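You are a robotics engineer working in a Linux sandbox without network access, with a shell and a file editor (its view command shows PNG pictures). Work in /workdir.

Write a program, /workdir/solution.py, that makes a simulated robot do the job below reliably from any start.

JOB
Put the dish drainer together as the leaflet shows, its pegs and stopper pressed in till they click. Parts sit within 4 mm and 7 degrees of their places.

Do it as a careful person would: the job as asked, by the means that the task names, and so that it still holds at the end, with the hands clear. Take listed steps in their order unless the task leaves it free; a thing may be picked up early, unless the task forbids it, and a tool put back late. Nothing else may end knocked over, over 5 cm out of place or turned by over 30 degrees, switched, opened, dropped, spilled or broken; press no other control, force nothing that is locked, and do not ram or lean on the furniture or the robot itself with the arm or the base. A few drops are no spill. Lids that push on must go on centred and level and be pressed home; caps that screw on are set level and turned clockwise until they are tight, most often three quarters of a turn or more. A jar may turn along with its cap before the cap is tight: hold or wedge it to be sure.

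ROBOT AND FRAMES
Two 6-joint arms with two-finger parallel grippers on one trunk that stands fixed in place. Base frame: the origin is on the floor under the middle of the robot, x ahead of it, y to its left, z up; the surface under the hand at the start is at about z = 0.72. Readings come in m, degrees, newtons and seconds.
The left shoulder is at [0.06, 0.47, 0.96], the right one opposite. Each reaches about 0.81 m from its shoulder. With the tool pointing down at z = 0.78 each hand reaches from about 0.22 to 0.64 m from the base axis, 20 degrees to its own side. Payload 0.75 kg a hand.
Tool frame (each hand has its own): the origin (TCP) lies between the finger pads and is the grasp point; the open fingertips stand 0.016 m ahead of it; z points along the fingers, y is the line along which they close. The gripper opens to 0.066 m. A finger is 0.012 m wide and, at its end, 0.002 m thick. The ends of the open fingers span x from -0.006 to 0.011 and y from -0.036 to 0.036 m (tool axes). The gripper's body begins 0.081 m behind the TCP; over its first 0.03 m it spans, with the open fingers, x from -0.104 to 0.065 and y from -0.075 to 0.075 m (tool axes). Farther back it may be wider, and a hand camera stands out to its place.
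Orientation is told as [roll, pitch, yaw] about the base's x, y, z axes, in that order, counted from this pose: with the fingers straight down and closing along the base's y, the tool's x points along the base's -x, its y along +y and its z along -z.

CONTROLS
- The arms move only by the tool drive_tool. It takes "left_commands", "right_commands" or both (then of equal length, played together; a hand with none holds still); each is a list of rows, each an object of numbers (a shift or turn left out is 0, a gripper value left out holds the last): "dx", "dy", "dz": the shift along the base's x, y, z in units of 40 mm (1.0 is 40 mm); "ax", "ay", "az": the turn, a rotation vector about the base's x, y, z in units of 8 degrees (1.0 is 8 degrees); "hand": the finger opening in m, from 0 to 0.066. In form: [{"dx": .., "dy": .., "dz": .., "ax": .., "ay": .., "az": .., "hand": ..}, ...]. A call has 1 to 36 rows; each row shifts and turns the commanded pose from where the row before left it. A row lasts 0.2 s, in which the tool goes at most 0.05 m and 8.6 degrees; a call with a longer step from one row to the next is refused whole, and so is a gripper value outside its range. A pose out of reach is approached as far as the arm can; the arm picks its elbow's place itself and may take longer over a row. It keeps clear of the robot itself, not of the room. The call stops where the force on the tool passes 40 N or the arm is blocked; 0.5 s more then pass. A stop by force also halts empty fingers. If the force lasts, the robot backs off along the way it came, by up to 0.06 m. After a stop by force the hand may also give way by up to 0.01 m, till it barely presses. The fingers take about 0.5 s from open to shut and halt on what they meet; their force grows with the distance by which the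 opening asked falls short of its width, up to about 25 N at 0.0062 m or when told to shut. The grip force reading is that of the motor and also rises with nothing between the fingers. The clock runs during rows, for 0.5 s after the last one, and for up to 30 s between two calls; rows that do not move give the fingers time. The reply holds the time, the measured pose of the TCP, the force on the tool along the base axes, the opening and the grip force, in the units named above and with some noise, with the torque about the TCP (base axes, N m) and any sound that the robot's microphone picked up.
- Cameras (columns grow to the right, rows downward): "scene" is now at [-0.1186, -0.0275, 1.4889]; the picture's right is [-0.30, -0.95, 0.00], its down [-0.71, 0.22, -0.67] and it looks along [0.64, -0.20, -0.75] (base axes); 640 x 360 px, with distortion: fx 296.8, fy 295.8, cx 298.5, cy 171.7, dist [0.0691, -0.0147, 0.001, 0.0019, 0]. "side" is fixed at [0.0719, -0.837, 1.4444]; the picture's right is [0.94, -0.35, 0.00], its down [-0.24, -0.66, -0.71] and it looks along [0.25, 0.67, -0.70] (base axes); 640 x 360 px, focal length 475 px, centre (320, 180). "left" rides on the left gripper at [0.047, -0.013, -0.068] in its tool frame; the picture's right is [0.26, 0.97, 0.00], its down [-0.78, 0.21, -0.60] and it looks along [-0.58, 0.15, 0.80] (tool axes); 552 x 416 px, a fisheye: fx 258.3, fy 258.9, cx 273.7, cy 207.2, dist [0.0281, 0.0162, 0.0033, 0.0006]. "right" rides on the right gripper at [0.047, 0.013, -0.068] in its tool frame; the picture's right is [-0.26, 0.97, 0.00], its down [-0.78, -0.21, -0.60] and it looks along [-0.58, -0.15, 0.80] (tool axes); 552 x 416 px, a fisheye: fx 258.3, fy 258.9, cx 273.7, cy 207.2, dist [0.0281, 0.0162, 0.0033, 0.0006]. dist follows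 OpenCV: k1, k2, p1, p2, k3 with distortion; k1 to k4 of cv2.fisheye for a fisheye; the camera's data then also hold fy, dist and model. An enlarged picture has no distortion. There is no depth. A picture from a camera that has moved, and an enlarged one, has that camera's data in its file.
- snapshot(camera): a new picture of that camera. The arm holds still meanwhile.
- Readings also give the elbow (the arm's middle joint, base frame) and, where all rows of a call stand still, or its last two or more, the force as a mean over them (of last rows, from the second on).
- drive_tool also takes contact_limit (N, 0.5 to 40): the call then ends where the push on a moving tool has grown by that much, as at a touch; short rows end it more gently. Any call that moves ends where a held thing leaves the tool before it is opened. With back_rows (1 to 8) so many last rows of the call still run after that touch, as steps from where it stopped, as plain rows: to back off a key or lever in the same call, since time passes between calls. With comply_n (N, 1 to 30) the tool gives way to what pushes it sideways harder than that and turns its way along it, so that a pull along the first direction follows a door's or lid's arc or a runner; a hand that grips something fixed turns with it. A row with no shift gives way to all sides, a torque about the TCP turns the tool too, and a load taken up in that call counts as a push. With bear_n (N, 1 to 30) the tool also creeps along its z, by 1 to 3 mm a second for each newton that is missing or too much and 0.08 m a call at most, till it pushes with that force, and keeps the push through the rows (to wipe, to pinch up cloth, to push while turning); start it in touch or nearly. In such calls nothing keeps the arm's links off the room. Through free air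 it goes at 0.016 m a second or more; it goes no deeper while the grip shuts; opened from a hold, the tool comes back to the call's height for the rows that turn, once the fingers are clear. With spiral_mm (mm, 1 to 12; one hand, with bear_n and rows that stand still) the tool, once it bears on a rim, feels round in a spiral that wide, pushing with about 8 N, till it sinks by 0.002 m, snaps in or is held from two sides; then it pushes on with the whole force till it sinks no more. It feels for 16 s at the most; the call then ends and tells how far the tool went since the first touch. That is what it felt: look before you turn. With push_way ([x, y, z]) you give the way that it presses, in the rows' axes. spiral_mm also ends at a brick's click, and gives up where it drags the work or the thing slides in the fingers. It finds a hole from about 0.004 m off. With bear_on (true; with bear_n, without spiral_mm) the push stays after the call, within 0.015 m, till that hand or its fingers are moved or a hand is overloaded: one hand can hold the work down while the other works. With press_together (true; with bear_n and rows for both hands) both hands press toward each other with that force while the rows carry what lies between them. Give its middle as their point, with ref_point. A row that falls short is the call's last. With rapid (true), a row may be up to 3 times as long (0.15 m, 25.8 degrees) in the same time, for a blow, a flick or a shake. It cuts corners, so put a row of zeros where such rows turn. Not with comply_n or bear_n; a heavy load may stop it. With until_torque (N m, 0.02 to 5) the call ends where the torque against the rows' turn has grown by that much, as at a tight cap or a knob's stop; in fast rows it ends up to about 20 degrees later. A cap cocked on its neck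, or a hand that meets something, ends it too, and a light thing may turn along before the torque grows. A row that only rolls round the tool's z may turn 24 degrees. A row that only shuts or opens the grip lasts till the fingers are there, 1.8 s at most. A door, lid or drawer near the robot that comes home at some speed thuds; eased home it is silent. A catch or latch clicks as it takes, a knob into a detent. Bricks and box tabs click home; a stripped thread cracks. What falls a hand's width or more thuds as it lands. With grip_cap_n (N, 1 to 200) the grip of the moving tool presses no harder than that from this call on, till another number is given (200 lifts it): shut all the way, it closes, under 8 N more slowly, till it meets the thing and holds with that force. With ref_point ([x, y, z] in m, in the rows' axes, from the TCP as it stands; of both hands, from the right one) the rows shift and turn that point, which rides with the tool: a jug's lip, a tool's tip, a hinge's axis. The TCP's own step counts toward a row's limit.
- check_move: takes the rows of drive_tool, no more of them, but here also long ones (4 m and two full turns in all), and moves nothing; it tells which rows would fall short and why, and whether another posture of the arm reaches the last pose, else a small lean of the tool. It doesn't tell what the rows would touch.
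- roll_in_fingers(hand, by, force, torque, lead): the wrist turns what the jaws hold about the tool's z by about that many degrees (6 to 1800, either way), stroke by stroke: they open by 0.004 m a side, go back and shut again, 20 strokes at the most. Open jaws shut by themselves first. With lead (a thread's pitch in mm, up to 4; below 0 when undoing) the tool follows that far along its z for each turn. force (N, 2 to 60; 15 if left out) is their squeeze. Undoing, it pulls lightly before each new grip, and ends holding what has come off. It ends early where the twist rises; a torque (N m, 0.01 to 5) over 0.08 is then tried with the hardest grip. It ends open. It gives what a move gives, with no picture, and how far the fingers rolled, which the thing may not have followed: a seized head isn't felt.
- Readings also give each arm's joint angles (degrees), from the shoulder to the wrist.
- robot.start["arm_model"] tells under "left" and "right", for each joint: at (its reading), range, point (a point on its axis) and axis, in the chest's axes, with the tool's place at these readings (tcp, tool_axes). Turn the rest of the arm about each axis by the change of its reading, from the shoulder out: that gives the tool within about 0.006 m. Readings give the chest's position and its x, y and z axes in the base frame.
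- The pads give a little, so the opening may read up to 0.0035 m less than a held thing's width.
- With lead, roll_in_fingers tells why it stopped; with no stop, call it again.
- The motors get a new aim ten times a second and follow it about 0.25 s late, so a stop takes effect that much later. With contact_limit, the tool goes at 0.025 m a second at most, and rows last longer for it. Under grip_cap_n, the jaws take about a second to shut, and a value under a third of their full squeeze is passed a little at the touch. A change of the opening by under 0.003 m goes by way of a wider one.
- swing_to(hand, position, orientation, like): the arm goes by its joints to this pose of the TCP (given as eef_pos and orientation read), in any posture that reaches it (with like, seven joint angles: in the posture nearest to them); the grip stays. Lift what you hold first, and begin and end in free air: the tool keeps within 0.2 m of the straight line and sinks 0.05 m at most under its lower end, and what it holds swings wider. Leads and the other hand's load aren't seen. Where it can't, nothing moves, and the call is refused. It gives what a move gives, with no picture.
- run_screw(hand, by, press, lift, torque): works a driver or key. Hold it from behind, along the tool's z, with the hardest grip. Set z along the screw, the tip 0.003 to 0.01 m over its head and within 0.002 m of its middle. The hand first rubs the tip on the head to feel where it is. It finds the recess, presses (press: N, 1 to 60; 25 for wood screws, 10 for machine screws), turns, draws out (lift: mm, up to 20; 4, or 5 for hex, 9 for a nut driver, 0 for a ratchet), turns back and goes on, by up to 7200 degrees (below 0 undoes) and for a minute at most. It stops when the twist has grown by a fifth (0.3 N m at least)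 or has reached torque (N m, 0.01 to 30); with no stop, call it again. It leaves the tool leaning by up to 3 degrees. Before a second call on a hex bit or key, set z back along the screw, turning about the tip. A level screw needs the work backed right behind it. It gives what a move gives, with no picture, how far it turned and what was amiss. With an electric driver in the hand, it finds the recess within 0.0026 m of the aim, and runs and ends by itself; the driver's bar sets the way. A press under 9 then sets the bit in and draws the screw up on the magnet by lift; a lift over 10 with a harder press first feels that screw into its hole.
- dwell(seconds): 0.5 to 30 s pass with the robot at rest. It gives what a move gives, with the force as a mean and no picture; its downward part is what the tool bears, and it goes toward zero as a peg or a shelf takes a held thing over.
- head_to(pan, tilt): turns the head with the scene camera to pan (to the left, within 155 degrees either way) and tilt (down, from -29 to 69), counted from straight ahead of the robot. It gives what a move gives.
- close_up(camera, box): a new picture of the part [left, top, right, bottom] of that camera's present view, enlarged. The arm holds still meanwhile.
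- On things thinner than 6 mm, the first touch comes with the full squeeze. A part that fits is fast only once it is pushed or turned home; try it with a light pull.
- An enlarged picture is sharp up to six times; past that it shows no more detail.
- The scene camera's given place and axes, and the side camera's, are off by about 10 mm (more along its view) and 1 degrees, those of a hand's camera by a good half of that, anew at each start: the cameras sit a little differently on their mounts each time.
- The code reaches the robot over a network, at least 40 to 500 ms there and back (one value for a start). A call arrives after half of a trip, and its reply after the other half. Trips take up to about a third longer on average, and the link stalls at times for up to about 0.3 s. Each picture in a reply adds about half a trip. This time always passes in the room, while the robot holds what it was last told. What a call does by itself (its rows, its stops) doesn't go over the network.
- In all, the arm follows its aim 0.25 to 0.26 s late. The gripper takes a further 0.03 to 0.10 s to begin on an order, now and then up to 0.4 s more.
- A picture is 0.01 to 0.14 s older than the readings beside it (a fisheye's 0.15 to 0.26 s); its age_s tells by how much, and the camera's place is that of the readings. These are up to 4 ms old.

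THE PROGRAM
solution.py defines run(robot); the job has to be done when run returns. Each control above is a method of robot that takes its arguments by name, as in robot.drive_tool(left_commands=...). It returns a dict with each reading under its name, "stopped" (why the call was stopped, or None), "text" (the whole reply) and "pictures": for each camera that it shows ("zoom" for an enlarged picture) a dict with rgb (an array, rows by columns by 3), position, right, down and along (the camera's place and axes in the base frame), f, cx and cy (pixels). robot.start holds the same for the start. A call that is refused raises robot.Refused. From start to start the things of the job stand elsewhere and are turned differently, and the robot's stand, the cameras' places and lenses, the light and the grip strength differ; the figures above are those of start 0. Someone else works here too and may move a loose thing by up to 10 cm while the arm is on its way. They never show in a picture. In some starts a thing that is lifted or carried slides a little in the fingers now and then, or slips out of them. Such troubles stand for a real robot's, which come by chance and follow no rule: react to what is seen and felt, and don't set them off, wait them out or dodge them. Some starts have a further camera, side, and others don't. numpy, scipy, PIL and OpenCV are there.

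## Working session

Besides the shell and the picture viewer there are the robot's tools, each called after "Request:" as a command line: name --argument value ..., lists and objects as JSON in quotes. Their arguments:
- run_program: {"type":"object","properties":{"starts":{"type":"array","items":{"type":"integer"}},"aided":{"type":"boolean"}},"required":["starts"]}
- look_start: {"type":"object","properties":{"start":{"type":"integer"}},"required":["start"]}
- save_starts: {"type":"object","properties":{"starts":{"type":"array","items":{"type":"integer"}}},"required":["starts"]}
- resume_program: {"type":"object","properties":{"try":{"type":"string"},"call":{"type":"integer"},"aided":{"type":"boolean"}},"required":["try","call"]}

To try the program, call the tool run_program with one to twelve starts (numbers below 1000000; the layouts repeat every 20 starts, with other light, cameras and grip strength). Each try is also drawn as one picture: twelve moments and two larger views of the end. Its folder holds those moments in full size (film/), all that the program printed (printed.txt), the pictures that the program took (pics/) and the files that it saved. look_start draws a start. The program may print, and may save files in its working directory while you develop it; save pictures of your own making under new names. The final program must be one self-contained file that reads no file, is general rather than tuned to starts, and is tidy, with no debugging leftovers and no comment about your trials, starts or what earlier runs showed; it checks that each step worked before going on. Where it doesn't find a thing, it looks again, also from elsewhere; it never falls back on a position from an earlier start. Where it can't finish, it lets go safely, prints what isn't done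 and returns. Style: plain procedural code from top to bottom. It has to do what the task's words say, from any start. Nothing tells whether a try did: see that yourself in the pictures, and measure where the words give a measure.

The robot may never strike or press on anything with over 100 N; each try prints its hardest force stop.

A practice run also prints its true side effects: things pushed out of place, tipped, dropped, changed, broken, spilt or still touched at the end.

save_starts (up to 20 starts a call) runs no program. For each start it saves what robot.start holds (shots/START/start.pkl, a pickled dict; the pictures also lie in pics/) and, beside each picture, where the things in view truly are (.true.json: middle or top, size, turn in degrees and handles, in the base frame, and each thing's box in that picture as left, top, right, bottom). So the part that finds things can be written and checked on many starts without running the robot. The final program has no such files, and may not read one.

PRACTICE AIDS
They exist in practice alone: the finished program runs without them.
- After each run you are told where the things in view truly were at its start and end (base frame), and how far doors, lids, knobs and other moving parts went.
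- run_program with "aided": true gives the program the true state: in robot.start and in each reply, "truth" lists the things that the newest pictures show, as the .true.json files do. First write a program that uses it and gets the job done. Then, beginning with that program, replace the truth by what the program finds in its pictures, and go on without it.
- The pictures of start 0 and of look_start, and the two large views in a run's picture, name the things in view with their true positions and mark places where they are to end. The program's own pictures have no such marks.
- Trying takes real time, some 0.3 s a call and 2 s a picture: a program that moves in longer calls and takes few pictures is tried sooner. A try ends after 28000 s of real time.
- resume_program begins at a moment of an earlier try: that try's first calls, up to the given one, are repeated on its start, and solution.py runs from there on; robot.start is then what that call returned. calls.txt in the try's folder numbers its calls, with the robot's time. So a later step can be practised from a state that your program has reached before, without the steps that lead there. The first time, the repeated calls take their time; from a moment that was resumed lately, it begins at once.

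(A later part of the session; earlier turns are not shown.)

Request:
run_program --starts '[1]' --aided true

```text
start 1: the program ran to its end; ended at 763 s after 339 calls; force stops 0; side effects: none; picture: runs/015_start1/film.png
truly, at the start (base frame, m): bamboo rail middle [0.32, 0.155, 0.742], turned -87.0 degrees; bamboo rail middle [0.32, -0.115, 0.742], turned -92.0 degrees; plate hoop middle [0.402, 0.3, 0.779], turned -90.0 degrees; plate hoop middle [0.44, 0.3, 0.779], turned -90.0 degrees; plate hoop middle [0.478, 0.3, 0.779], turned -90.0 degrees; plate hoop middle [0.516, 0.3, 0.779], turned -90.0 degrees; plate hoop middle [0.554, 0.3, 0.779], turned -90.0 degrees; plate hoop middle [0.592, 0.3, 0.779], turned -90.0 degrees; cutlery cup middle [0.518, -0.239, 0.777], turned -61.0 degrees; cup divider middle [0.435, -0.225, 0.786], turned -90.0 degrees; glass peg middle [0.57, -0.325, 0.792], turned -90.0 degrees; glass peg middle [0.51, -0.325, 0.792], turned -90.0 degrees; glass peg middle [0.45, -0.325, 0.792], turned -90.0 degrees; drain stopper middle [0.285, -0.345, 0.744], turned 24.0 degrees; oak work board middle [0.445, 0.02, 0.735], turned -90.0 degrees; drainer base middle [0.485, 0.02, 0.742], turned -90.0 degrees
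truly, at the end (base frame, m): bamboo rail middle [0.506, 0.058, 0.747], turned 90.0 degrees; bamboo rail middle [0.407, 0.059, 0.747], turned -91.0 degrees; plate hoop middle [0.403, 0.3, 0.779], turned -90.0 degrees; plate hoop middle [0.441, 0.3, 0.779], turned -90.0 degrees; plate hoop middle [0.455, -0.024, 0.784], turned 0.0 degrees; plate hoop middle [0.517, 0.3, 0.779], turned -90.0 degrees; plate hoop middle [0.456, 0.01, 0.784], turned 0.0 degrees; plate hoop middle [0.593, 0.3, 0.779], turned -90.0 degrees; cutlery cup middle [0.515, -0.098, 0.796], turned -87.0 degrees; cup divider middle [0.514, -0.023, 0.789], turned -85.0 degrees; glass peg middle [0.563, 0.057, 0.797], turned -83.0 degrees; glass peg middle [0.562, -0.022, 0.797], turned -32.0 degrees; glass peg middle [0.45, -0.325, 0.792], turned -90.0 degrees; drain stopper middle [0.414, -0.098, 0.751], turned 4.0 degrees
 0.1] [ 0.    0.34 -0.94]
[303 641s] L86 r:divider1=105/113 s:divider1=115/115 odd 1.5 r1.9mm/0.57  0.4s
[305 644s] L87 r:divider1=104/113 odd 0.8 r1.2mm/0.25  0.2s
[307 648s] L88 r:divider1=102/113 odd 0.7 r0.9mm/0.08  0.2s
[307 648s] grasp miss [ 1.98  0.77 -0.68] [-0.09  0.37  0.05]
[309 651s] L89 r:divider1=104/113 odd 0.5 r0.2mm/0.04  0.2s
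[309 651s] grasp miss [ 1.6   0.59 -1.16] [-0.15  0.16 -0.11]
[311 655s] L90 r:divider1=106/113 odd 0.4 r0.2mm/0.04  0.2s
[311 655s] grasp miss [ 1.56 -0.01 -0.3 ] [ 0.06 -0.07 -0.13]
[312 657s] closed 0.002 0.0027 27.9
[319 677s] L91 r:tray=168/221 r:cup1=49/273 r:divider1=114/119 s:tray=7/37 s:cup1=18/213 s:divider1=112/143 l:cup1=84/292 l:divider1=83/85 odd 3.2 l4.5mm/0.90 r2.2mm/0.87 SEEN ['tray', 'divider 1'] 6.5s
[319 677s] offset [-0.02  0.21 16.5   0.04  0.21 16.22] tilt [ 0.32 -0.22]
[323 687s] L92 r:tray=153/210 r:cup1=49/283 r:divider1=114/120 s:tray=12/63 s:cup1=24/212 s:divider1=125/143 l:cup1=73/277 l:divider1=82/93 odd 2.2 l0.7mm/0.11 r0.4mm/0.08 SEEN ['tray', 'divider 1'] 5.6s
[323 687s] offset [-0.69 -0.79  6.97 -0.39 -0.79  6.81] tilt [ 0.22 -0.07]
[324 697s] peck [ 0.19  0.48 -2.9   0.28  0.48 -3.02] tilt [ 0.18 -0.02] head pan, tilt: [-3.1, 52.1]
[325 701s] peck [-0.25  0.78 -4.86 -0.17  0.78 -4.92] tilt [0.29 0.05] head pan, tilt: [-3.1, 52.1]
[328 701s] L93 r:tray=141/194 r:cup1=23/294 r:divider1=89/90 s:tray=22/92 s:cup1=27/221 s:divider1=99/114 l:cup1=82/277 l:divider1=74/75 odd 2.2 l0.5mm/0.08 r0.5mm/0.02 SEEN ['tray', 'divider 1'] 6.3s
[328 701s] offset [ 0.15 -0.32 -4.9   0.3  -0.33 -4.98] tilt [0.31 0.03]
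[330 717s] down [ 8.7   0.47 23.37  8.77  0.48 22.23] head pan, tilt: [-3.1, 52.1]
[331 719s] push 3 ['right_contact_force: [-7.1, -6.9, 10.4]'] [ 3.84 -6.02  6.04 -0.6  -0.98 -0.02]
[332 720s] after [ 5.16 -8.21  4.58  5.17 -8.21  5.17]
[335 720s] L94 r:tray=32/52 r:cup1=51/274 r:divider1=12/63 s:tray=67/266 s:cup1=32/329 s:divider1=11/51 l:tray=14/36 l:cup1=62/350 l:divider1=10/20 odd 4.2 l0.0mm/0.00 r0.4mm/0.18 SEEN [] 8.8s
[335 720s] L95 r:tray=38/62 r:cup1=38/280 r:divider1=33/64 s:tray=67/269 s:cup1=24/341 s:divider1=8/39 l:tray=14/35 l:cup1=42/336 l:divider1=4/31 odd 5.0 l0.0mm/0.00 r0.0mm/0.00 SEEN [] 7.5s
[335 720s] L96 r:tray=33/53 r:cup1=44/268 r:divider1=23/71 s:tray=74/270 s:cup1=28/340 s:divider1=21/47 l:tray=13/35 l:cup1=44/337 l:divider1=9/29 odd 4.0 l0.0mm/0.00 r0.0mm/0.00 SEEN [] 8.1s
[335 720s] TROUBLE the divider 1 is not where it was
[337 749s] []
[339 763s] cpu 244
```

```bash
cd /workdir; ls; ls runs; wc -l src/*.py exp3.py
```

```text
an1.py
an2.py
an3.py
an4.py
an5.py
an6.py
an7.py
an8.py
ba2.py
ba_base.py
ba_f.py
ba_fing.py
ba_p.py
dev.py
exp1.py
exp2.py
exp3.py
explib.py
explib2.py
kin.py
ld.py
lk.py
mont.py
mos.py
o1.txt
o2.txt
pics
runs
sba.py
shots
simstart.py
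solution.py
src
start0
t.py
truthlib.py
vis0.py
viscore.py
002_start3
003_start3
004_start0
005_start12
006_start0
006_start1
006_start3
007_start21
007_start22
007_start23
007_start27
007_start30
007_start32
008_start41
009_start20
009_start24
009_start25
009_start26
009_start28
009_start29
009_start31
010_start33
010_start34
010_start35
010_start36
010_start37
010_start38
010_start39
011_start42
012_start42
013_start42
014_start42
015_start1
   82 src/a_geom.py
  135 src/b_shape.py
  104 src/c_models.py
  242 src/d_vision.py
  157 src/e_arm.py
  210 src/f_belief.py
  287 src/h_plan.py
  176 src/i_act.py
   53 src/z_dev.py
   71 exp3.py
 1517 total
```

```bash
cd /workdir; ls runs/015*; wc runs/015*/printed.txt; head -c 28000 runs/015*/printed.txt
```

```text
calls.txt
film
film.png
log.pkl
looks
pics
printed.txt
solution.py
  226  2665 19898 runs/015_start1/printed.txt
[15 6s] L1 s:tray=346/350 odd 1.5   1.9s
[17 18s] L2 l:leftfinger1=117/123 l:leftfinger-1=120/123 odd 2.0 l0.0mm/0.00  0.1s
[17 18s] L3 l:tray=344/350 odd 1.6 l6.9mm/3.88  0.1s
[19 21s] L4 l:leftfinger1=115/123 l:leftfinger-1=120/123 odd 0.8 l0.1mm/0.09  0.2s
[19 21s] L5 l:tray=348/350 odd 0.7 l1.9mm/0.55  0.1s
[21 26s] L6 l:leftfinger1=121/123 l:leftfinger-1=95/123 odd 0.6 l0.5mm/0.05  0.2s
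[21 26s] L7 l:tray=344/350 odd 1.0 l0.8mm/0.73  0.1s
[24 38s] L8 r:rightfinger1=107/122 r:rightfinger-1=115/123 odd 2.2 r0.0mm/0.00  0.3s
[24 38s] L9 r:tray=327/350 odd 1.4 r6.6mm/3.73  0.2s
[26 42s] L10 r:rightfinger1=118/123 r:rightfinger-1=122/123 odd 0.6 r0.1mm/0.03  0.2s
[26 42s] L11 r:tray=342/350 odd 1.1 r2.5mm/0.88  0.1s
[28 47s] L12 r:rightfinger1=105/123 r:rightfinger-1=118/123 odd 0.9 r0.4mm/0.18  0.1s
[28 47s] L13 r:tray=318/350 odd 1.1 r1.6mm/0.79  0.1s
[29 53s] ===== stopper 1 right 0.41 [0.   0.   0.02] [-0.21  0.   -0.98]
[32 58s] L14 r:stopper1=90/96 s:stopper1=92/101 odd 1.0 r1.4mm/0.33  0.3s
[34 61s] L15 r:stopper1=100/100 odd 1.0 r0.9mm/0.07  0.2s
[36 65s] L16 r:stopper1=81/83 odd 0.3 r0.2mm/0.06  0.2s
[36 65s] grasp miss [-0.31 -1.09 -0.99] [0.05 0.22 0.05]
[37 66s] closed 0.0141 0.0148 27.8
[43 81s] L17 r:tray=45/49 r:stopper1=52/56 s:tray=265/350 s:stopper1=53/67 l:tray=100/158 l:stopper1=75/92 odd 1.6 l1.9mm/0.31 r1.0mm/0.47  1.9s
[43 81s] offset [ 0.95  1.31 16.96] tilt [0.39 0.3 ]
[47 86s] L18 r:tray=21/44 r:stopper1=51/56 s:tray=230/350 s:stopper1=35/65 l:tray=92/152 l:stopper1=82/90 odd 2.0 l0.4mm/0.11 r0.9mm/0.17  2.4s
[47 86s] offset [ 1.92 -1.05  6.33] tilt [0.11 0.22]
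[48 93s] peck [ 0.33  0.26 -1.76] tilt [-0.07 -0.05] head pan, tilt: [-3.1, 52.1]
[49 97s] peck [ 0.22 -0.02 -2.08] tilt [-0.05 -0.11] head pan, tilt: [-3.1, 52.1]
[50 101s] peck [-1.   -0.57 -5.05] tilt [0.21 0.17] head pan, tilt: [-3.1, 52.1]
[53 101s] L19 r:tray=15/15 r:stopper1=54/57 s:tray=228/302 s:stopper1=51/64 l:tray=79/140 l:stopper1=40/58 odd 1.4 l0.2mm/0.10 r0.6mm/0.05  2.0s
[53 101s] offset [-0.49  0.04 -4.41] tilt [-0.11  0.16]
[54 105s] down [-0.    0.41  1.94] head pan, tilt: [-3.1, 52.1]
[55 107s] push 6 ['right_contact_force: [-0.6, 0.3, 14.3]', 'heard: snap'] [-0.63  0.51  1.09 -0.26 -0.55  0.31]
[56 108s] after [-0.58  0.44  0.36]
[57 110s] push 12 ['right_contact_force: [-4.2, 1.3, 19.2]'] [-0.44  0.4   0.93 -0.5  -0.98  1.04]
[58 111s] after [-0.16  0.2   0.14]
[59 114s] push 20 ['right_contact_force: [-8.9, 1.2, 21.5]'] [-0.36  0.43  0.29 -1.17 -2.06  1.83]
[60 115s] after [ 0.44 -0.16 -0.33]
[63 115s] L20 r:tray=14/14 r:stopper1=55/58 s:tray=192/310 s:stopper1=59/59 l:tray=80/136 l:stopper1=51/58 odd 2.7 l0.4mm/0.13 r0.2mm/0.16  1.5s
[63 115s] offset [ 0.11 -0.45 -6.11] tilt [-0.71  1.27]
[68 121s] L21 r:tray=117/160 r:stopper1=87/100 s:tray=214/350 s:stopper1=93/102 l:tray=87/160 l:stopper1=107/110 odd 2.6 l0.2mm/0.11 r0.9mm/0.15  1.6s
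[68 121s] END stopper 1 [ 0.1  -0.18  0.96] tilt [-0.18  1.  ]
[68 121s] [array([ -69., -117.,   21.])]
[68 121s] ===== rail 1 left 1.33 [ 0.   -0.01  0.01] [ 0.    0.34 -0.94]
[72 134s] L22 l:rail1=173/248 s:rail1=238/264 odd 0.9 l1.3mm/0.31  0.3s
[74 137s] L23 l:rail1=197/238 odd 0.4 l0.2mm/0.09  0.2s
[76 140s] L24 l:rail1=160/225 odd 0.2 l0.1mm/0.04  0.2s
[76 140s] grasp miss [-0.69  0.59 -2.03] [-0.21 -0.04 -0.07]
[78 144s] L25 l:rail1=167/224 odd 0.3 l0.1mm/0.03  0.3s
[78 144s] grasp miss [-0.54  0.64 -0.96] [-0.13 -0.14 -0.02]
[79 146s] closed 0.0238 0.024 27.6
[86 167s] L26 l:tray=145/308 l:rail1=197/242 s:tray=232/350 s:rail1=259/261 r:tray=257/350 r:rail1=295/350 odd 1.7 l0.7mm/0.26 r0.4mm/0.33  3.0s
[86 167s] offset [-0.64  0.82 12.65  0.26  0.82 13.07] tilt [-0.35 -0.11]
[90 173s] L27 l:tray=151/290 l:rail1=207/243 s:tray=237/350 s:rail1=251/261 r:tray=255/350 r:rail1=287/350 odd 1.9 l0.2mm/0.13 r0.5mm/0.10  2.6s
[90 173s] offset [-0.    1.51  2.31 -0.55  1.51  2.7 ] tilt [-0.02 -0.1 ]
[91 180s] peck [ 1.07 -1.05 -4.56  0.82 -1.05 -4.75] tilt [-0.1   0.05] head pan, tilt: [-3.1, 52.1]
[94 180s] L28 l:tray=129/263 l:rail1=152/179 s:tray=251/350 s:rail1=149/166 r:tray=228/350 r:rail1=293/334 odd 2.8 l0.2mm/0.07 r0.2mm/0.04  2.7s
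[94 180s] offset [ 0.03  0.18 -7.41  0.55  0.13 -2.66] tilt [-0.07 -1.24]
[95 185s] down [ 1.09 -1.42  2.38  1.11 -1.42  1.18] head pan, tilt: [-3.1, 52.1]
[96 188s] push 3 ['left_contact_force: [5.8, -5.4, 10.9]'] [ 1.03 -1.17  2.57 -0.24 -0.32 -0.1 ]
[97 189s] after [ 0.3  -0.53  2.46  1.26 -0.53  1.86]
[100 189s] L29 l:tray=141/274 l:rail1=182/203 s:tray=254/350 s:rail1=142/145 r:tray=252/350 r:rail1=299/334 odd 1.5 l0.3mm/0.09 r0.2mm/0.03  2.8s
[100 189s] offset [-0.31  0.22 -7.45  0.37  0.22 -7.34] tilt [ 0.55 -0.03]
[105 196s] L30 l:tray=205/350 l:rail1=265/280 s:tray=264/350 s:rail1=223/238 r:tray=250/350 r:rail1=315/345 odd 1.1 l0.5mm/0.07 r0.1mm/0.02  2.9s
[105 196s] END rail 1 [ 0.02 -0.09  1.56  0.01 -0.09  1.35] tilt [0.84 0.06]
[105 196s] [array([23., 39., 17.])]
[105 196s] ===== rail 2 left 1.46 [0.   0.01 0.01] [ 0.   -0.5  -0.87]
[108 208s] L31 l:rail2=196/293 s:rail2=253/270 odd 1.4 l3.0mm/0.55  0.5s
[110 210s] L32 l:rail2=170/268 odd 0.6 l0.5mm/0.07  0.2s
[112 214s] L33 l:rail2=173/240 odd 0.5 l0.4mm/0.06  0.2s
[112 214s] grasp miss [-2.89  2.05 -2.06] [-0.3  -0.18 -0.11]
[114 218s] L34 l:rail2=176/246 odd 0.7 l0.3mm/0.04  0.2s
[114 218s] grasp miss [-1.95  1.45 -2.29] [-0.19 -0.13  0.09]
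[116 222s] L35 l:rail2=176/245 odd 1.1 l0.5mm/0.10  0.2s
[116 222s] grasp miss [-1.56  0.34 -1.05] [-0.11 -0.01 -0.07]
[117 223s] closed 0.0238 0.024 28.5
[123 235s] L36 l:tray=157/180 l:rail2=225/258 s:tray=308/350 s:rail2=231/235 r:tray=134/229 r:rail2=178/297 odd 3.5 l0.8mm/0.30 r2.6mm/0.31  2.9s
[123 235s] offset [-0.97 -0.32 15.93 -1.65 -0.25 10.52] tilt [-0.66 -1.41]
[127 242s] L37 l:tray=135/154 l:rail2=240/256 s:tray=257/346 s:rail2=226/238 r:tray=140/231 r:rail2=241/297 odd 2.5 l0.3mm/0.31 r0.6mm/0.16  2.7s
[127 242s] offset [-2.18  0.86  4.95 -1.68  0.87  4.1 ] tilt [ 0.29 -0.22]
[128 249s] peck [-0.04 -0.13 -5.21  0.57 -0.13 -4.9 ] tilt [-0.07  0.08] head pan, tilt: [-3.1, 52.1]
[131 249s] L38 l:tray=125/144 l:rail2=189/207 s:tray=244/329 s:rail2=127/141 r:tray=147/229 r:rail2=136/171 odd 1.3 l0.1mm/0.04 r0.2mm/0.04  2.9s
[131 249s] offset [-0.56 -0.5  -4.42 -0.06 -0.5  -3.96] tilt [-0.23  0.12]
[132 254s] down [ 0.71  0.37 -0.42  1.27  0.37 -0.2 ] head pan, tilt: [-3.1, 52.1]
[133 256s] push 3 ['left_contact_force: [0.2, -2.1, 7.1]'] [ 0.48  0.65  0.72  0.13 -0.3   0.  ]
[134 257s] after [ 0.01  0.93  0.09  0.58  0.93 -0.62]
[137 257s] L39 l:tray=114/145 l:rail2=199/207 s:tray=246/330 s:rail2=130/138 r:tray=155/234 r:rail2=155/167 odd 1.0 l0.2mm/0.02 r0.1mm/0.06  2.9s
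[137 257s] offset [-0.37  0.33 -9.3   0.03  0.33 -8.8 ] tilt [-0.44  0.13]
[142 265s] L40 l:tray=186/335 l:rail2=218/235 s:tray=268/350 s:rail2=188/193 r:tray=189/261 r:rail2=215/231 odd 1.9 l0.8mm/0.07 r0.2mm/0.03  3.0s
[142 265s] END rail 2 [-0.17  0.22  0.28 -0.04  0.22  0.59] tilt [-0.81  0.08]
[142 265s] [array([-78.,  40.,  17.])]
[142 265s] ===== hoop 3 left 0.54 [0.  0.  0.1] [ 0.17 -0.34 -0.93]
[145 273s] L41 l:hoop3=197/207 s:hoop3=179/226 odd 1.5 l3.1mm/0.40  0.4s
[147 276s] L42 l:hoop3=192/210 odd 0.8 l0.7mm/0.07  0.2s
[149 280s] L43 l:hoop3=174/188 odd 0.5 l0.5mm/0.11  0.2s
[149 280s] grasp miss [-1.4  -0.57 -1.21] [-0.19 -0.37  0.29]
[150 282s] closed 0.0037 0.005 28.2
[157 304s] L44 l:tray=273/349 l:rail1=230/233 l:rail2=253/256 l:hoop3=124/141 s:tray=272/350 s:rail1=196/216 s:rail2=236/245 s:hoop3=94/105 r:tray=145/340 r:rail1=180/180 r:rail2=223/227 r:hoop3=149/203 odd 4.2 l3.1mm/0.48 r4.3mm/0.82  6.3s
[157 304s] offset [-0.45  1.99 14.32 -0.44  3.1  13.8 ] tilt [-0.31 -1.57]
[161 314s] L45 l:tray=251/307 l:rail1=201/202 l:rail2=238/242 l:hoop3=123/140 s:tray=277/350 s:rail1=159/177 s:rail2=212/222 s:hoop3=87/105 r:tray=152/334 r:rail1=148/148 r:rail2=213/218 r:hoop3=189/240 odd 2.9 l0.4mm/0.10 r0.3mm/0.07  6.8s
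[161 314s] offset [-1.01  1.03 -0.86 -1.01  1.18 -0.57] tilt [0.17 0.77]
[162 325s] peck [-1.3   0.94 -6.51 -1.3   1.13 -6.3 ] tilt [ 0.12 -0.  ] head pan, tilt: [-3.1, 52.1]
[165 325s] L46 l:tray=250/305 l:rail1=187/192 l:rail2=235/241 l:hoop3=104/130 s:tray=280/350 s:rail1=154/172 s:rail2=212/217 s:hoop3=80/102 r:tray=155/333 r:rail1=142/145 r:rail2=198/202 r:hoop3=179/229 odd 2.2 l0.4mm/0.10 r0.2mm/0.05  4.6s
[165 325s] offset [-0.91  0.16 -6.15 -0.91  0.42 -5.85] tilt [0.17 0.48]
[166 332s] down [-0.37 -0.62 -1.63 -0.37 -0.42 -1.63] head pan, tilt: [-3.1, 52.1]
[167 335s] push 3 ['left_contact_force: [-9.5, 11.4, 1.4]'] [-1.54  3.34 -6.3   0.81  0.42 -0.27]
[168 336s] after [-2.3   4.68 -7.79 -2.3   5.14 -7.05]
[171 336s] L47 l:tray=223/293 l:rail1=111/137 l:rail2=219/227 l:hoop3=91/105 s:tray=266/350 s:rail1=98/103 s:rail2=205/212 s:hoop3=63/83 r:tray=147/319 r:rail1=131/133 r:rail2=206/210 r:hoop3=143/193 odd 3.6 l0.2mm/0.08 r0.3mm/0.03  4.8s
[171 336s] offset [ -0.77  -0.12 -23.76  -0.77  -0.02 -24.36] tilt [-0.34  2.15]
[176 345s] L48 l:tray=221/350 l:rail1=162/168 l:rail2=185/213 l:hoop3=155/204 s:tray=286/350 s:rail1=159/182 s:rail2=227/239 s:hoop3=92/118 r:tray=171/350 r:rail1=191/193 r:rail2=213/218 r:hoop3=159/221 odd 2.0 l0.9mm/0.27 r0.3mm/0.03  5.4s
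[176 345s] END hoop 3 [-0.34 -0.7  -6.44 -0.33 -0.5  -7.5 ] tilt [-0.6   2.51]
[176 345s] [array([-28., -44.,  54.])]
[176 345s] ===== hoop 5 left 0.29 [0.  0.  0.1] [ 0.17 -0.17 -0.97]
[179 356s] L49 l:hoop5=188/196 s:hoop5=178/226 odd 1.6 l1.7mm/0.44  0.4s
[181 359s] L50 l:hoop5=134/164 odd 0.6 l0.6mm/0.08  0.2s
[183 363s] L51 l:hoop5=142/181 odd 0.9 l1.0mm/0.16  0.2s
[183 363s] grasp miss [-0.11 -1.52 -0.93] [ 0.18 -0.    0.18]
[184 365s] closed 0.0034 0.005 28.5
[190 379s] L52 l:tray=250/350 l:rail1=194/203 l:rail2=287/295 l:hoop5=119/130 s:tray=282/350 s:rail1=178/198 s:rail2=223/237 s:hoop5=92/104 r:tray=134/289 r:rail1=196/201 r:rail2=197/200 r:hoop5=162/182 odd 1.8 l0.8mm/0.41 r0.3mm/0.04  7.7s
[190 379s] offset [-0.81 -0.4  13.34 -0.8   1.16 13.31] tilt [-0.04 -1.47]
[194 391s] L53 l:tray=240/350 l:rail1=183/189 l:rail2=287/296 l:hoop5=108/130 s:tray=282/350 s:rail1=154/175 s:rail2=220/231 s:hoop5=89/104 r:tray=122/271 r:rail1=181/187 r:rail2=184/188 r:hoop5=177/197 odd 1.2 l0.2mm/0.03 r0.1mm/0.01  5.5s
[194 391s] offset [-0.61 -1.38  3.89 -0.61 -1.17  3.91] tilt [0.01 0.21]
[195 400s] peck [-1.05 -0.54 -4.   -1.05 -0.17 -4.17] tilt [-0.09  0.35] head pan, tilt: [-3.1, 52.1]
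[198 400s] L54 l:tray=229/350 l:rail1=157/162 l:rail2=275/293 l:hoop5=101/126 s:tray=277/350 s:rail1=141/164 s:rail2=221/231 s:hoop5=84/103 r:tray=129/258 r:rail1=164/171 r:rail2=193/201 r:hoop5=174/199 odd 1.7 l0.3mm/0.06 r0.1mm/0.01  5.9s
[198 400s] offset [-0.39 -0.91 -3.73 -0.39 -0.32 -4.2 ] tilt [-0.27  0.34]
[199 409s] down [-1.78  1.91 -4.14 -1.78  1.94 -3.76] head pan, tilt: [-3.1, 52.1]
[200 412s] push 3 ['left_contact_force: [0.4, -0.3, 2.0]'] [-1.47  1.77 -4.14  0.22  0.3  -0.01]
[201 413s] after [-2.3   2.54 -5.78 -2.3   2.53 -5.15]
[204 413s] L55 l:tray=211/350 l:rail1=117/123 l:rail2=258/272 l:hoop5=90/108 s:tray=273/350 s:rail1=123/160 s:rail2=221/231 s:hoop5=74/84 r:tray=111/240 r:rail1=155/160 r:rail2=179/187 r:hoop5=161/189 odd 2.6 l0.4mm/0.08 r0.2mm/0.04  7.2s
[204 413s] offset [ -0.84   0.27 -22.16  -0.84   0.02 -22.26] tilt [-0.06  1.28]
[209 425s] L56 l:tray=181/350 l:rail1=144/158 l:rail2=142/168 l:hoop5=125/166 s:tray=289/350 s:rail1=172/192 s:rail2=215/230 s:hoop5=78/110 r:tray=157/350 r:rail1=200/211 r:rail2=192/197 r:hoop5=177/211 odd 2.6 l0.4mm/0.07 r0.1mm/0.02  6.5s
[209 425s] END hoop 5 [-0.36 -0.54 -6.78 -0.36 -0.56 -7.14] tilt [-0.21  2.04]
[209 425s] [array([-28., -10.,  54.])]
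[209 425s] ===== peg 1 right 2.35 [0.   0.   0.11] [-0.66  0.38 -0.64]
[213 442s] L57 r:peg1=91/125 s:peg1=118/127 odd 1.2 r2.6mm/0.25  0.4s
[215 444s] L58 r:peg1=91/127 odd 0.6 r0.4mm/0.04  0.2s
[217 448s] L59 r:peg1=84/112 odd 0.4 r0.5mm/0.02  0.2s
[217 448s] grasp miss [ 1.1  -1.29  0.49] [0.23 0.13 0.02]
[218 450s] closed 0.013 0.013900000000000001 28.0
[224 467s] L60 r:tray=32/49 r:peg1=71/109 s:tray=276/294 s:peg1=76/98 l:tray=213/350 l:peg1=123/145 odd 2.3 l4.5mm/0.36 r1.2mm/0.23  0.8s
[224 467s] offset [ 0.61 -0.27 15.84] tilt [ 0.12 -0.1 ]
[228 471s] L61 r:tray=41/58 r:peg1=77/110 s:tray=284/337 s:peg1=53/96 l:tray=194/350 l:peg1=123/144 odd 2.2 l0.2mm/0.07 r0.7mm/0.26  3.1s
[228 471s] offset [-0.42 -1.45  3.37] tilt [-0.04 -0.02]
[229 479s] peck [-0.5   0.52 -4.85] tilt [ 0.11 -0.09] head pan, tilt: [-3.1, 52.1]
[232 479s] L62 r:tray=47/63 r:peg1=77/109 s:tray=279/350 s:peg1=56/78 l:tray=193/350 l:peg1=106/124 odd 1.5 l0.1mm/0.03 r0.4mm/0.12  2.6s
[232 479s] offset [-0.55  0.49 -4.55] tilt [-0.01 -0.33]
[233 485s] down [2.07 3.85 9.16] head pan, tilt: [-3.1, 52.1]
[234 487s] push 6 ['right_contact_force: [9.0, 8.6, 12.0]', 'heard: snap'] [-1.63 -0.11  2.13 -1.   -0.59  0.67]
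[235 488s] after [-1.75 -2.96  1.9 ]
[236 490s] push 12 ['right_contact_force: [1.3, 3.1, 16.9]'] [-3.29 -3.15 -1.26 -2.59 -0.86  1.76]
[237 491s] after [-2.36 -8.55 -0.67]
[238 493s] push 20 ['right_contact_force: [-4.8, -1.3, 23.3]'] [-6.28 -7.89 -9.18 -5.28 -1.22  2.88]
[239 495s] after [ -4.52 -18.1   -9.19]
[242 495s] L63 r:tray=81/114 r:peg1=2/113 s:tray=289/350 s:peg1=4/71 l:tray=176/350 l:peg1=39/90 odd 3.4 l0.1mm/0.03 r0.4mm/0.12 SEEN ['tray'] 4.5s
[242 495s] L64 r:tray=80/117 r:peg1=39/87 s:tray=292/350 s:peg1=43/72 l:tray=183/350 l:peg1=71/101 odd 2.9 l0.1mm/0.01 r0.2mm/0.02  3.2s
[242 495s] offset [  0.52   0.77 -30.1 ] tilt [-3.3 -2.4]
[247 507s] L65 r:tray=128/195 r:peg1=49/115 s:tray=297/350 s:peg1=57/115 l:tray=186/350 l:peg1=69/119 odd 4.8 l0.3mm/0.02 r0.9mm/0.12  2.5s
[247 507s] END peg 1 [-0.12  0.08 -9.89] tilt [-0.72 -0.25]
[247 507s] [array([78., 39., 67.])]
[247 507s] ===== peg 2 right 0.61 [0.   0.   0.11] [ 0.13  0.48 -0.87]
[250 516s] L66 r:peg2=84/122 s:peg2=28/37 odd 0.6 r1.5mm/0.38  0.9s
[252 519s] L67 r:peg2=83/124 odd 0.5 r0.3mm/0.04  0.2s
[254 523s] L68 r:peg2=48/126 odd 1.0 r0.1mm/0.01 SEEN [] 0.3s
[254 523s] L69 r:peg2=77/126 odd 0.7 r0.3mm/0.04  0.2s
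[254 523s] grasp miss [-0.35  0.25 -0.67] [ 0.01  2.87 -0.13]
[256 527s] L70 r:peg2=79/126 odd 0.5 r0.6mm/0.13  0.3s
[256 527s] grasp miss [ 0.68 -0.28  0.96] [-0.03  0.51  0.01]
[257 528s] closed 0.0132 0.013900000000000001 28.0
[262 540s] L71 r:tray=93/141 r:peg2=85/149 s:tray=293/314 s:peg2=48/82 l:tray=163/263 l:peg2=44/91 odd 2.5 l0.4mm/0.06 r1.2mm/0.17  3.5s
[262 540s] offset [-5.59 -1.8  18.1 ] tilt [1.58 1.29]
[266 547s] L72 r:tray=80/124 r:peg2=86/149 s:tray=287/325 s:peg2=46/68 l:tray=164/262 l:peg2=11/54 odd 1.5 l0.2mm/0.01 r1.0mm/0.07  3.0s
[266 547s] offset [-0.5  -2.32  1.22] tilt [0.23 0.58]
[267 554s] peck [-0.74  0.26 -5.43] tilt [ 0.08 -0.02] head pan, tilt: [-3.1, 52.1]
[270 554s] L73 r:tray=71/118 r:peg2=61/128 s:tray=302/341 s:peg2=39/53 l:tray=169/263 l:peg2=14/49 odd 1.6 l0.1mm/0.02 r1.3mm/0.14 SEEN ['tray'] 3.8s
[270 554s] L74 r:tray=69/117 r:peg2=59/127 s:tray=301/341 s:peg2=40/53 l:tray=174/263 l:peg2=22/50 odd 0.8 l0.1mm/0.01 r0.1mm/0.02  3.5s
[270 554s] offset [-0.24  0.22 -4.2 ] tilt [ 0.29 -0.03]
[271 565s] down [2.66 2.84 5.79] head pan, tilt: [-3.1, 52.1]
[272 567s] push 6 ['right_contact_force: [8.9, 7.8, 13.0]', 'heard: snap'] [-1.48 -1.55  1.03 -0.98 -0.06  0.29]
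[273 568s] after [-1.38 -3.62  0.29]
[274 570s] push 12 ['right_contact_force: [0.8, 1.4, 16.1]'] [-4.79 -4.48 -1.03 -2.06  0.42  0.81]
[275 572s] after [-7.18 -9.32 -5.86]
[276 574s] push 20 ['right_contact_force: [-3.2, 0.3, 21.7]'] [-7.48 -6.39 -6.03 -3.27  0.66  0.79]
[277 575s] after [ -9.77 -13.3   -6.18]
[280 575s] L75 r:tray=117/160 r:peg2=40/88 s:tray=80/350 s:peg2=20/49 l:tray=122/271 l:peg2=6/66 odd 6.8 l0.0mm/0.00 r0.1mm/0.01 SEEN [] 4.7s
[280 575s] L76 r:tray=123/165 r:peg2=38/95 s:tray=79/350 s:peg2=13/30 l:tray=138/275 l:peg2=29/62 odd 5.4 l0.0mm/0.00 r0.0mm/0.00 SEEN [] 3.4s
[280 575s] L77 r:tray=121/165 r:peg2=42/96 s:tray=76/350 s:peg2=14/29 l:tray=146/276 l:peg2=27/59 odd 4.5 l0.0mm/0.00 r0.6mm/0.08 SEEN ['peg 2'] 4.1s
[280 575s] offset [ -0.89  -0.91 -18.91] tilt [-4.18 -3.19]
[285 592s] L78 r:tray=114/185 r:peg2=43/124 s:tray=56/350 s:peg2=64/84 l:tray=191/350 l:peg2=3/73 odd 4.2 l0.0mm/0.00 r0.1mm/0.01 SEEN [] 4.3s
[285 592s] L79 r:tray=93/180 r:peg2=82/125 s:tray=55/350 s:peg2=53/86 l:tray=191/350 l:peg2=5/58 odd 4.4 l0.2mm/0.03 r1.0mm/0.13 SEEN ['peg 2'] 3.6s
[285 592s] END peg 2 [-0.29 -1.82  0.64] tilt [-0.77 -1.23]
[285 592s] [array([ 77., -44.,  67.])]
[285 592s] ===== cup 1 right 0.1 [0.   0.   0.08] [ 0.17  0.   -0.98]
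[288 604s] L80 r:cup1=192/350 s:cup1=241/286 odd 1.9 r0.9mm/0.85  1.0s
[290 607s] L81 r:cup1=229/344 odd 1.0 r0.2mm/0.13  0.2s
[292 611s] L82 r:cup1=201/330 odd 1.1 r0.5mm/0.18  0.2s
[292 611s] grasp miss [-0.59 -0.58 -1.5 ] [ 0.09 -0.24 -0.1 ]
[293 613s] closed 0.0551 0.056 27.8
[298 620s] L83 r:tray=64/142 r:cup1=197/327 s:tray=90/311 s:cup1=62/187 l:tray=76/170 l:cup1=173/307 odd 7.0 l0.0mm/0.00 r0.8mm/0.42 SEEN [] 3.4s
[298 620s] L84 r:tray=66/144 r:cup1=196/326 s:tray=98/312 s:cup1=62/187 l:tray=74/170 l:cup1=175/309 odd 6.2 l0.0mm/0.00 r0.0mm/0.00 SEEN [] 3.6s
[298 620s] L85 r:tray=67/144 r:cup1=195/326 s:tray=104/312 s:cup1=63/187 l:tray=76/169 l:cup1=171/310 odd 6.3 l0.0mm/0.00 r0.0mm/0.00 SEEN [] 3.6s
[298 620s] TROUBLE the cup 1 is not where it was
[300 636s] [array([  35., -125.,   58.])]
[300 636s] ===== divider 1 right 0.55 [0.  0.  0.1] [ 0.    0.34 -0.94]
[303 641s] L86 r:divider1=105/113 s:divider1=115/115 odd 1.5 r1.9mm/0.57  0.4s
[305 644s] L87 r:divider1=104/113 odd 0.8 r1.2mm/0.25  0.2s
[307 648s] L88 r:divider1=102/113 odd 0.7 r0.9mm/0.08  0.2s
[307 648s] grasp miss [ 1.98  0.77 -0.68] [-0.09  0.37  0.05]
[309 651s] L89 r:divider1=104/113 odd 0.5 r0.2mm/0.04  0.2s
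[309 651s] grasp miss [ 1.6   0.59 -1.16] [-0.15  0.16 -0.11]
[311 655s] L90 r:divider1=106/113 odd 0.4 r0.2mm/0.04  0.2s
[311 655s] grasp miss [ 1.56 -0.01 -0.3 ] [ 0.06 -0.07 -0.13]
[312 657s] closed 0.002 0.0027 27.9
[319 677s] L91 r:tray=168/221 r:cup1=49/273 r:divider1=114/119 s:tray=7/37 s:cup1=18/213 s:divider1=112/143 l:cup1=84/292 l:divider1=83/85 odd 3.2 l4.5mm/0.90 r2.2mm/0.87 SEEN ['tray', 'divider 1'] 6.5s
[319 677s] offset [-0.02  0.21 16.5   0.04  0.21 16.22] tilt [ 0.32 -0.22]
[323 687s] L92 r:tray=153/210 r:cup1=49/283 r:divider1=114/120 s:tray=12/63 s:cup1=24/212 s:divider1=125/143 l:cup1=73/277 l:divider1=82/93 odd 2.2 l0.7mm/0.11 r0.4mm/0.08 SEEN ['tray', 'divider 1'] 5.6s
[323 687s] offset [-0.69 -0.79  6.97 -0.39 -0.79  6.81] tilt [ 0.22 -0.07]
[324 697s] peck [ 0.19  0.48 -2.9   0.28  0.48 -3.02] tilt [ 0.18 -0.02] head pan, tilt: [-3.1, 52.1]
[325 701s] peck [-0.25  0.78 -4.86 -0.17  0.78 -4.92] tilt [0.29 0.05] head pan, tilt: [-3.1, 52.1]
[328 701s] L93 r:tray=141/194 r:cup1=23/294 r:divider1=89/90 s:tray=22/92 s:cup1=27/221 s:divider1=99/114 l:cup1=82/277 l:divider1=74/75 odd 2.2 l0.5mm/0.08 r0.5mm/0.02 SEEN ['tray', 'divider 1'] 6.3s
[328 701s] offset [ 0.15 -0.32 -4.9   0.3  -0.33 -4.98] tilt [0.31 0.03]
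[330 717s] down [ 8.7   0.47 23.37  8.77  0.48 22.23] head pan, tilt: [-3.1, 52.1]
[331 719s] push 3 ['right_contact_force: [-7.1, -6.9, 10.4]'] [ 3.84 -6.02  6.04 -0.6  -0.98 -0.02]
[332 720s] after [ 5.16 -8.21  4.58  5.17 -8.21  5.17]
[335 720s] L94 r:tray=32/52 r:cup1=51/274 r:divider1=12/63 s:tray=67/266 s:cup1=32/329 s:divider1=11/51 l:tray=14/36 l:cup1=62/350 l:divider1=10/20 odd 4.2 l0.0mm/0.00 r0.4mm/0.18 SEEN [] 8.8s
[335 720s] L95 r:tray=38/62 r:cup1=38/280 r:divider1=33/64 s:tray=67/269 s:cup1=24/341 s:divider1=8/39 l:tray=14/35 l:cup1=42/336 l:divider1=4/31 odd 5.0 l0.0mm/0.00 r0.0mm/0.00 SEEN [] 7.5s
[335 720s] L96 r:tray=33/53 r:cup1=44/268 r:divider1=23/71 s:tray=74/270 s:cup1=28/340 s:divider1=21/47 l:tray=13/35 l:cup1=44/337 l:divider1=9/29 odd 4.0 l0.0mm/0.00 r0.0mm/0.00 SEEN [] 8.1s
[335 720s] TROUBLE the divider 1 is not where it was
[337 749s] []
[339 763s] cpu 244
```

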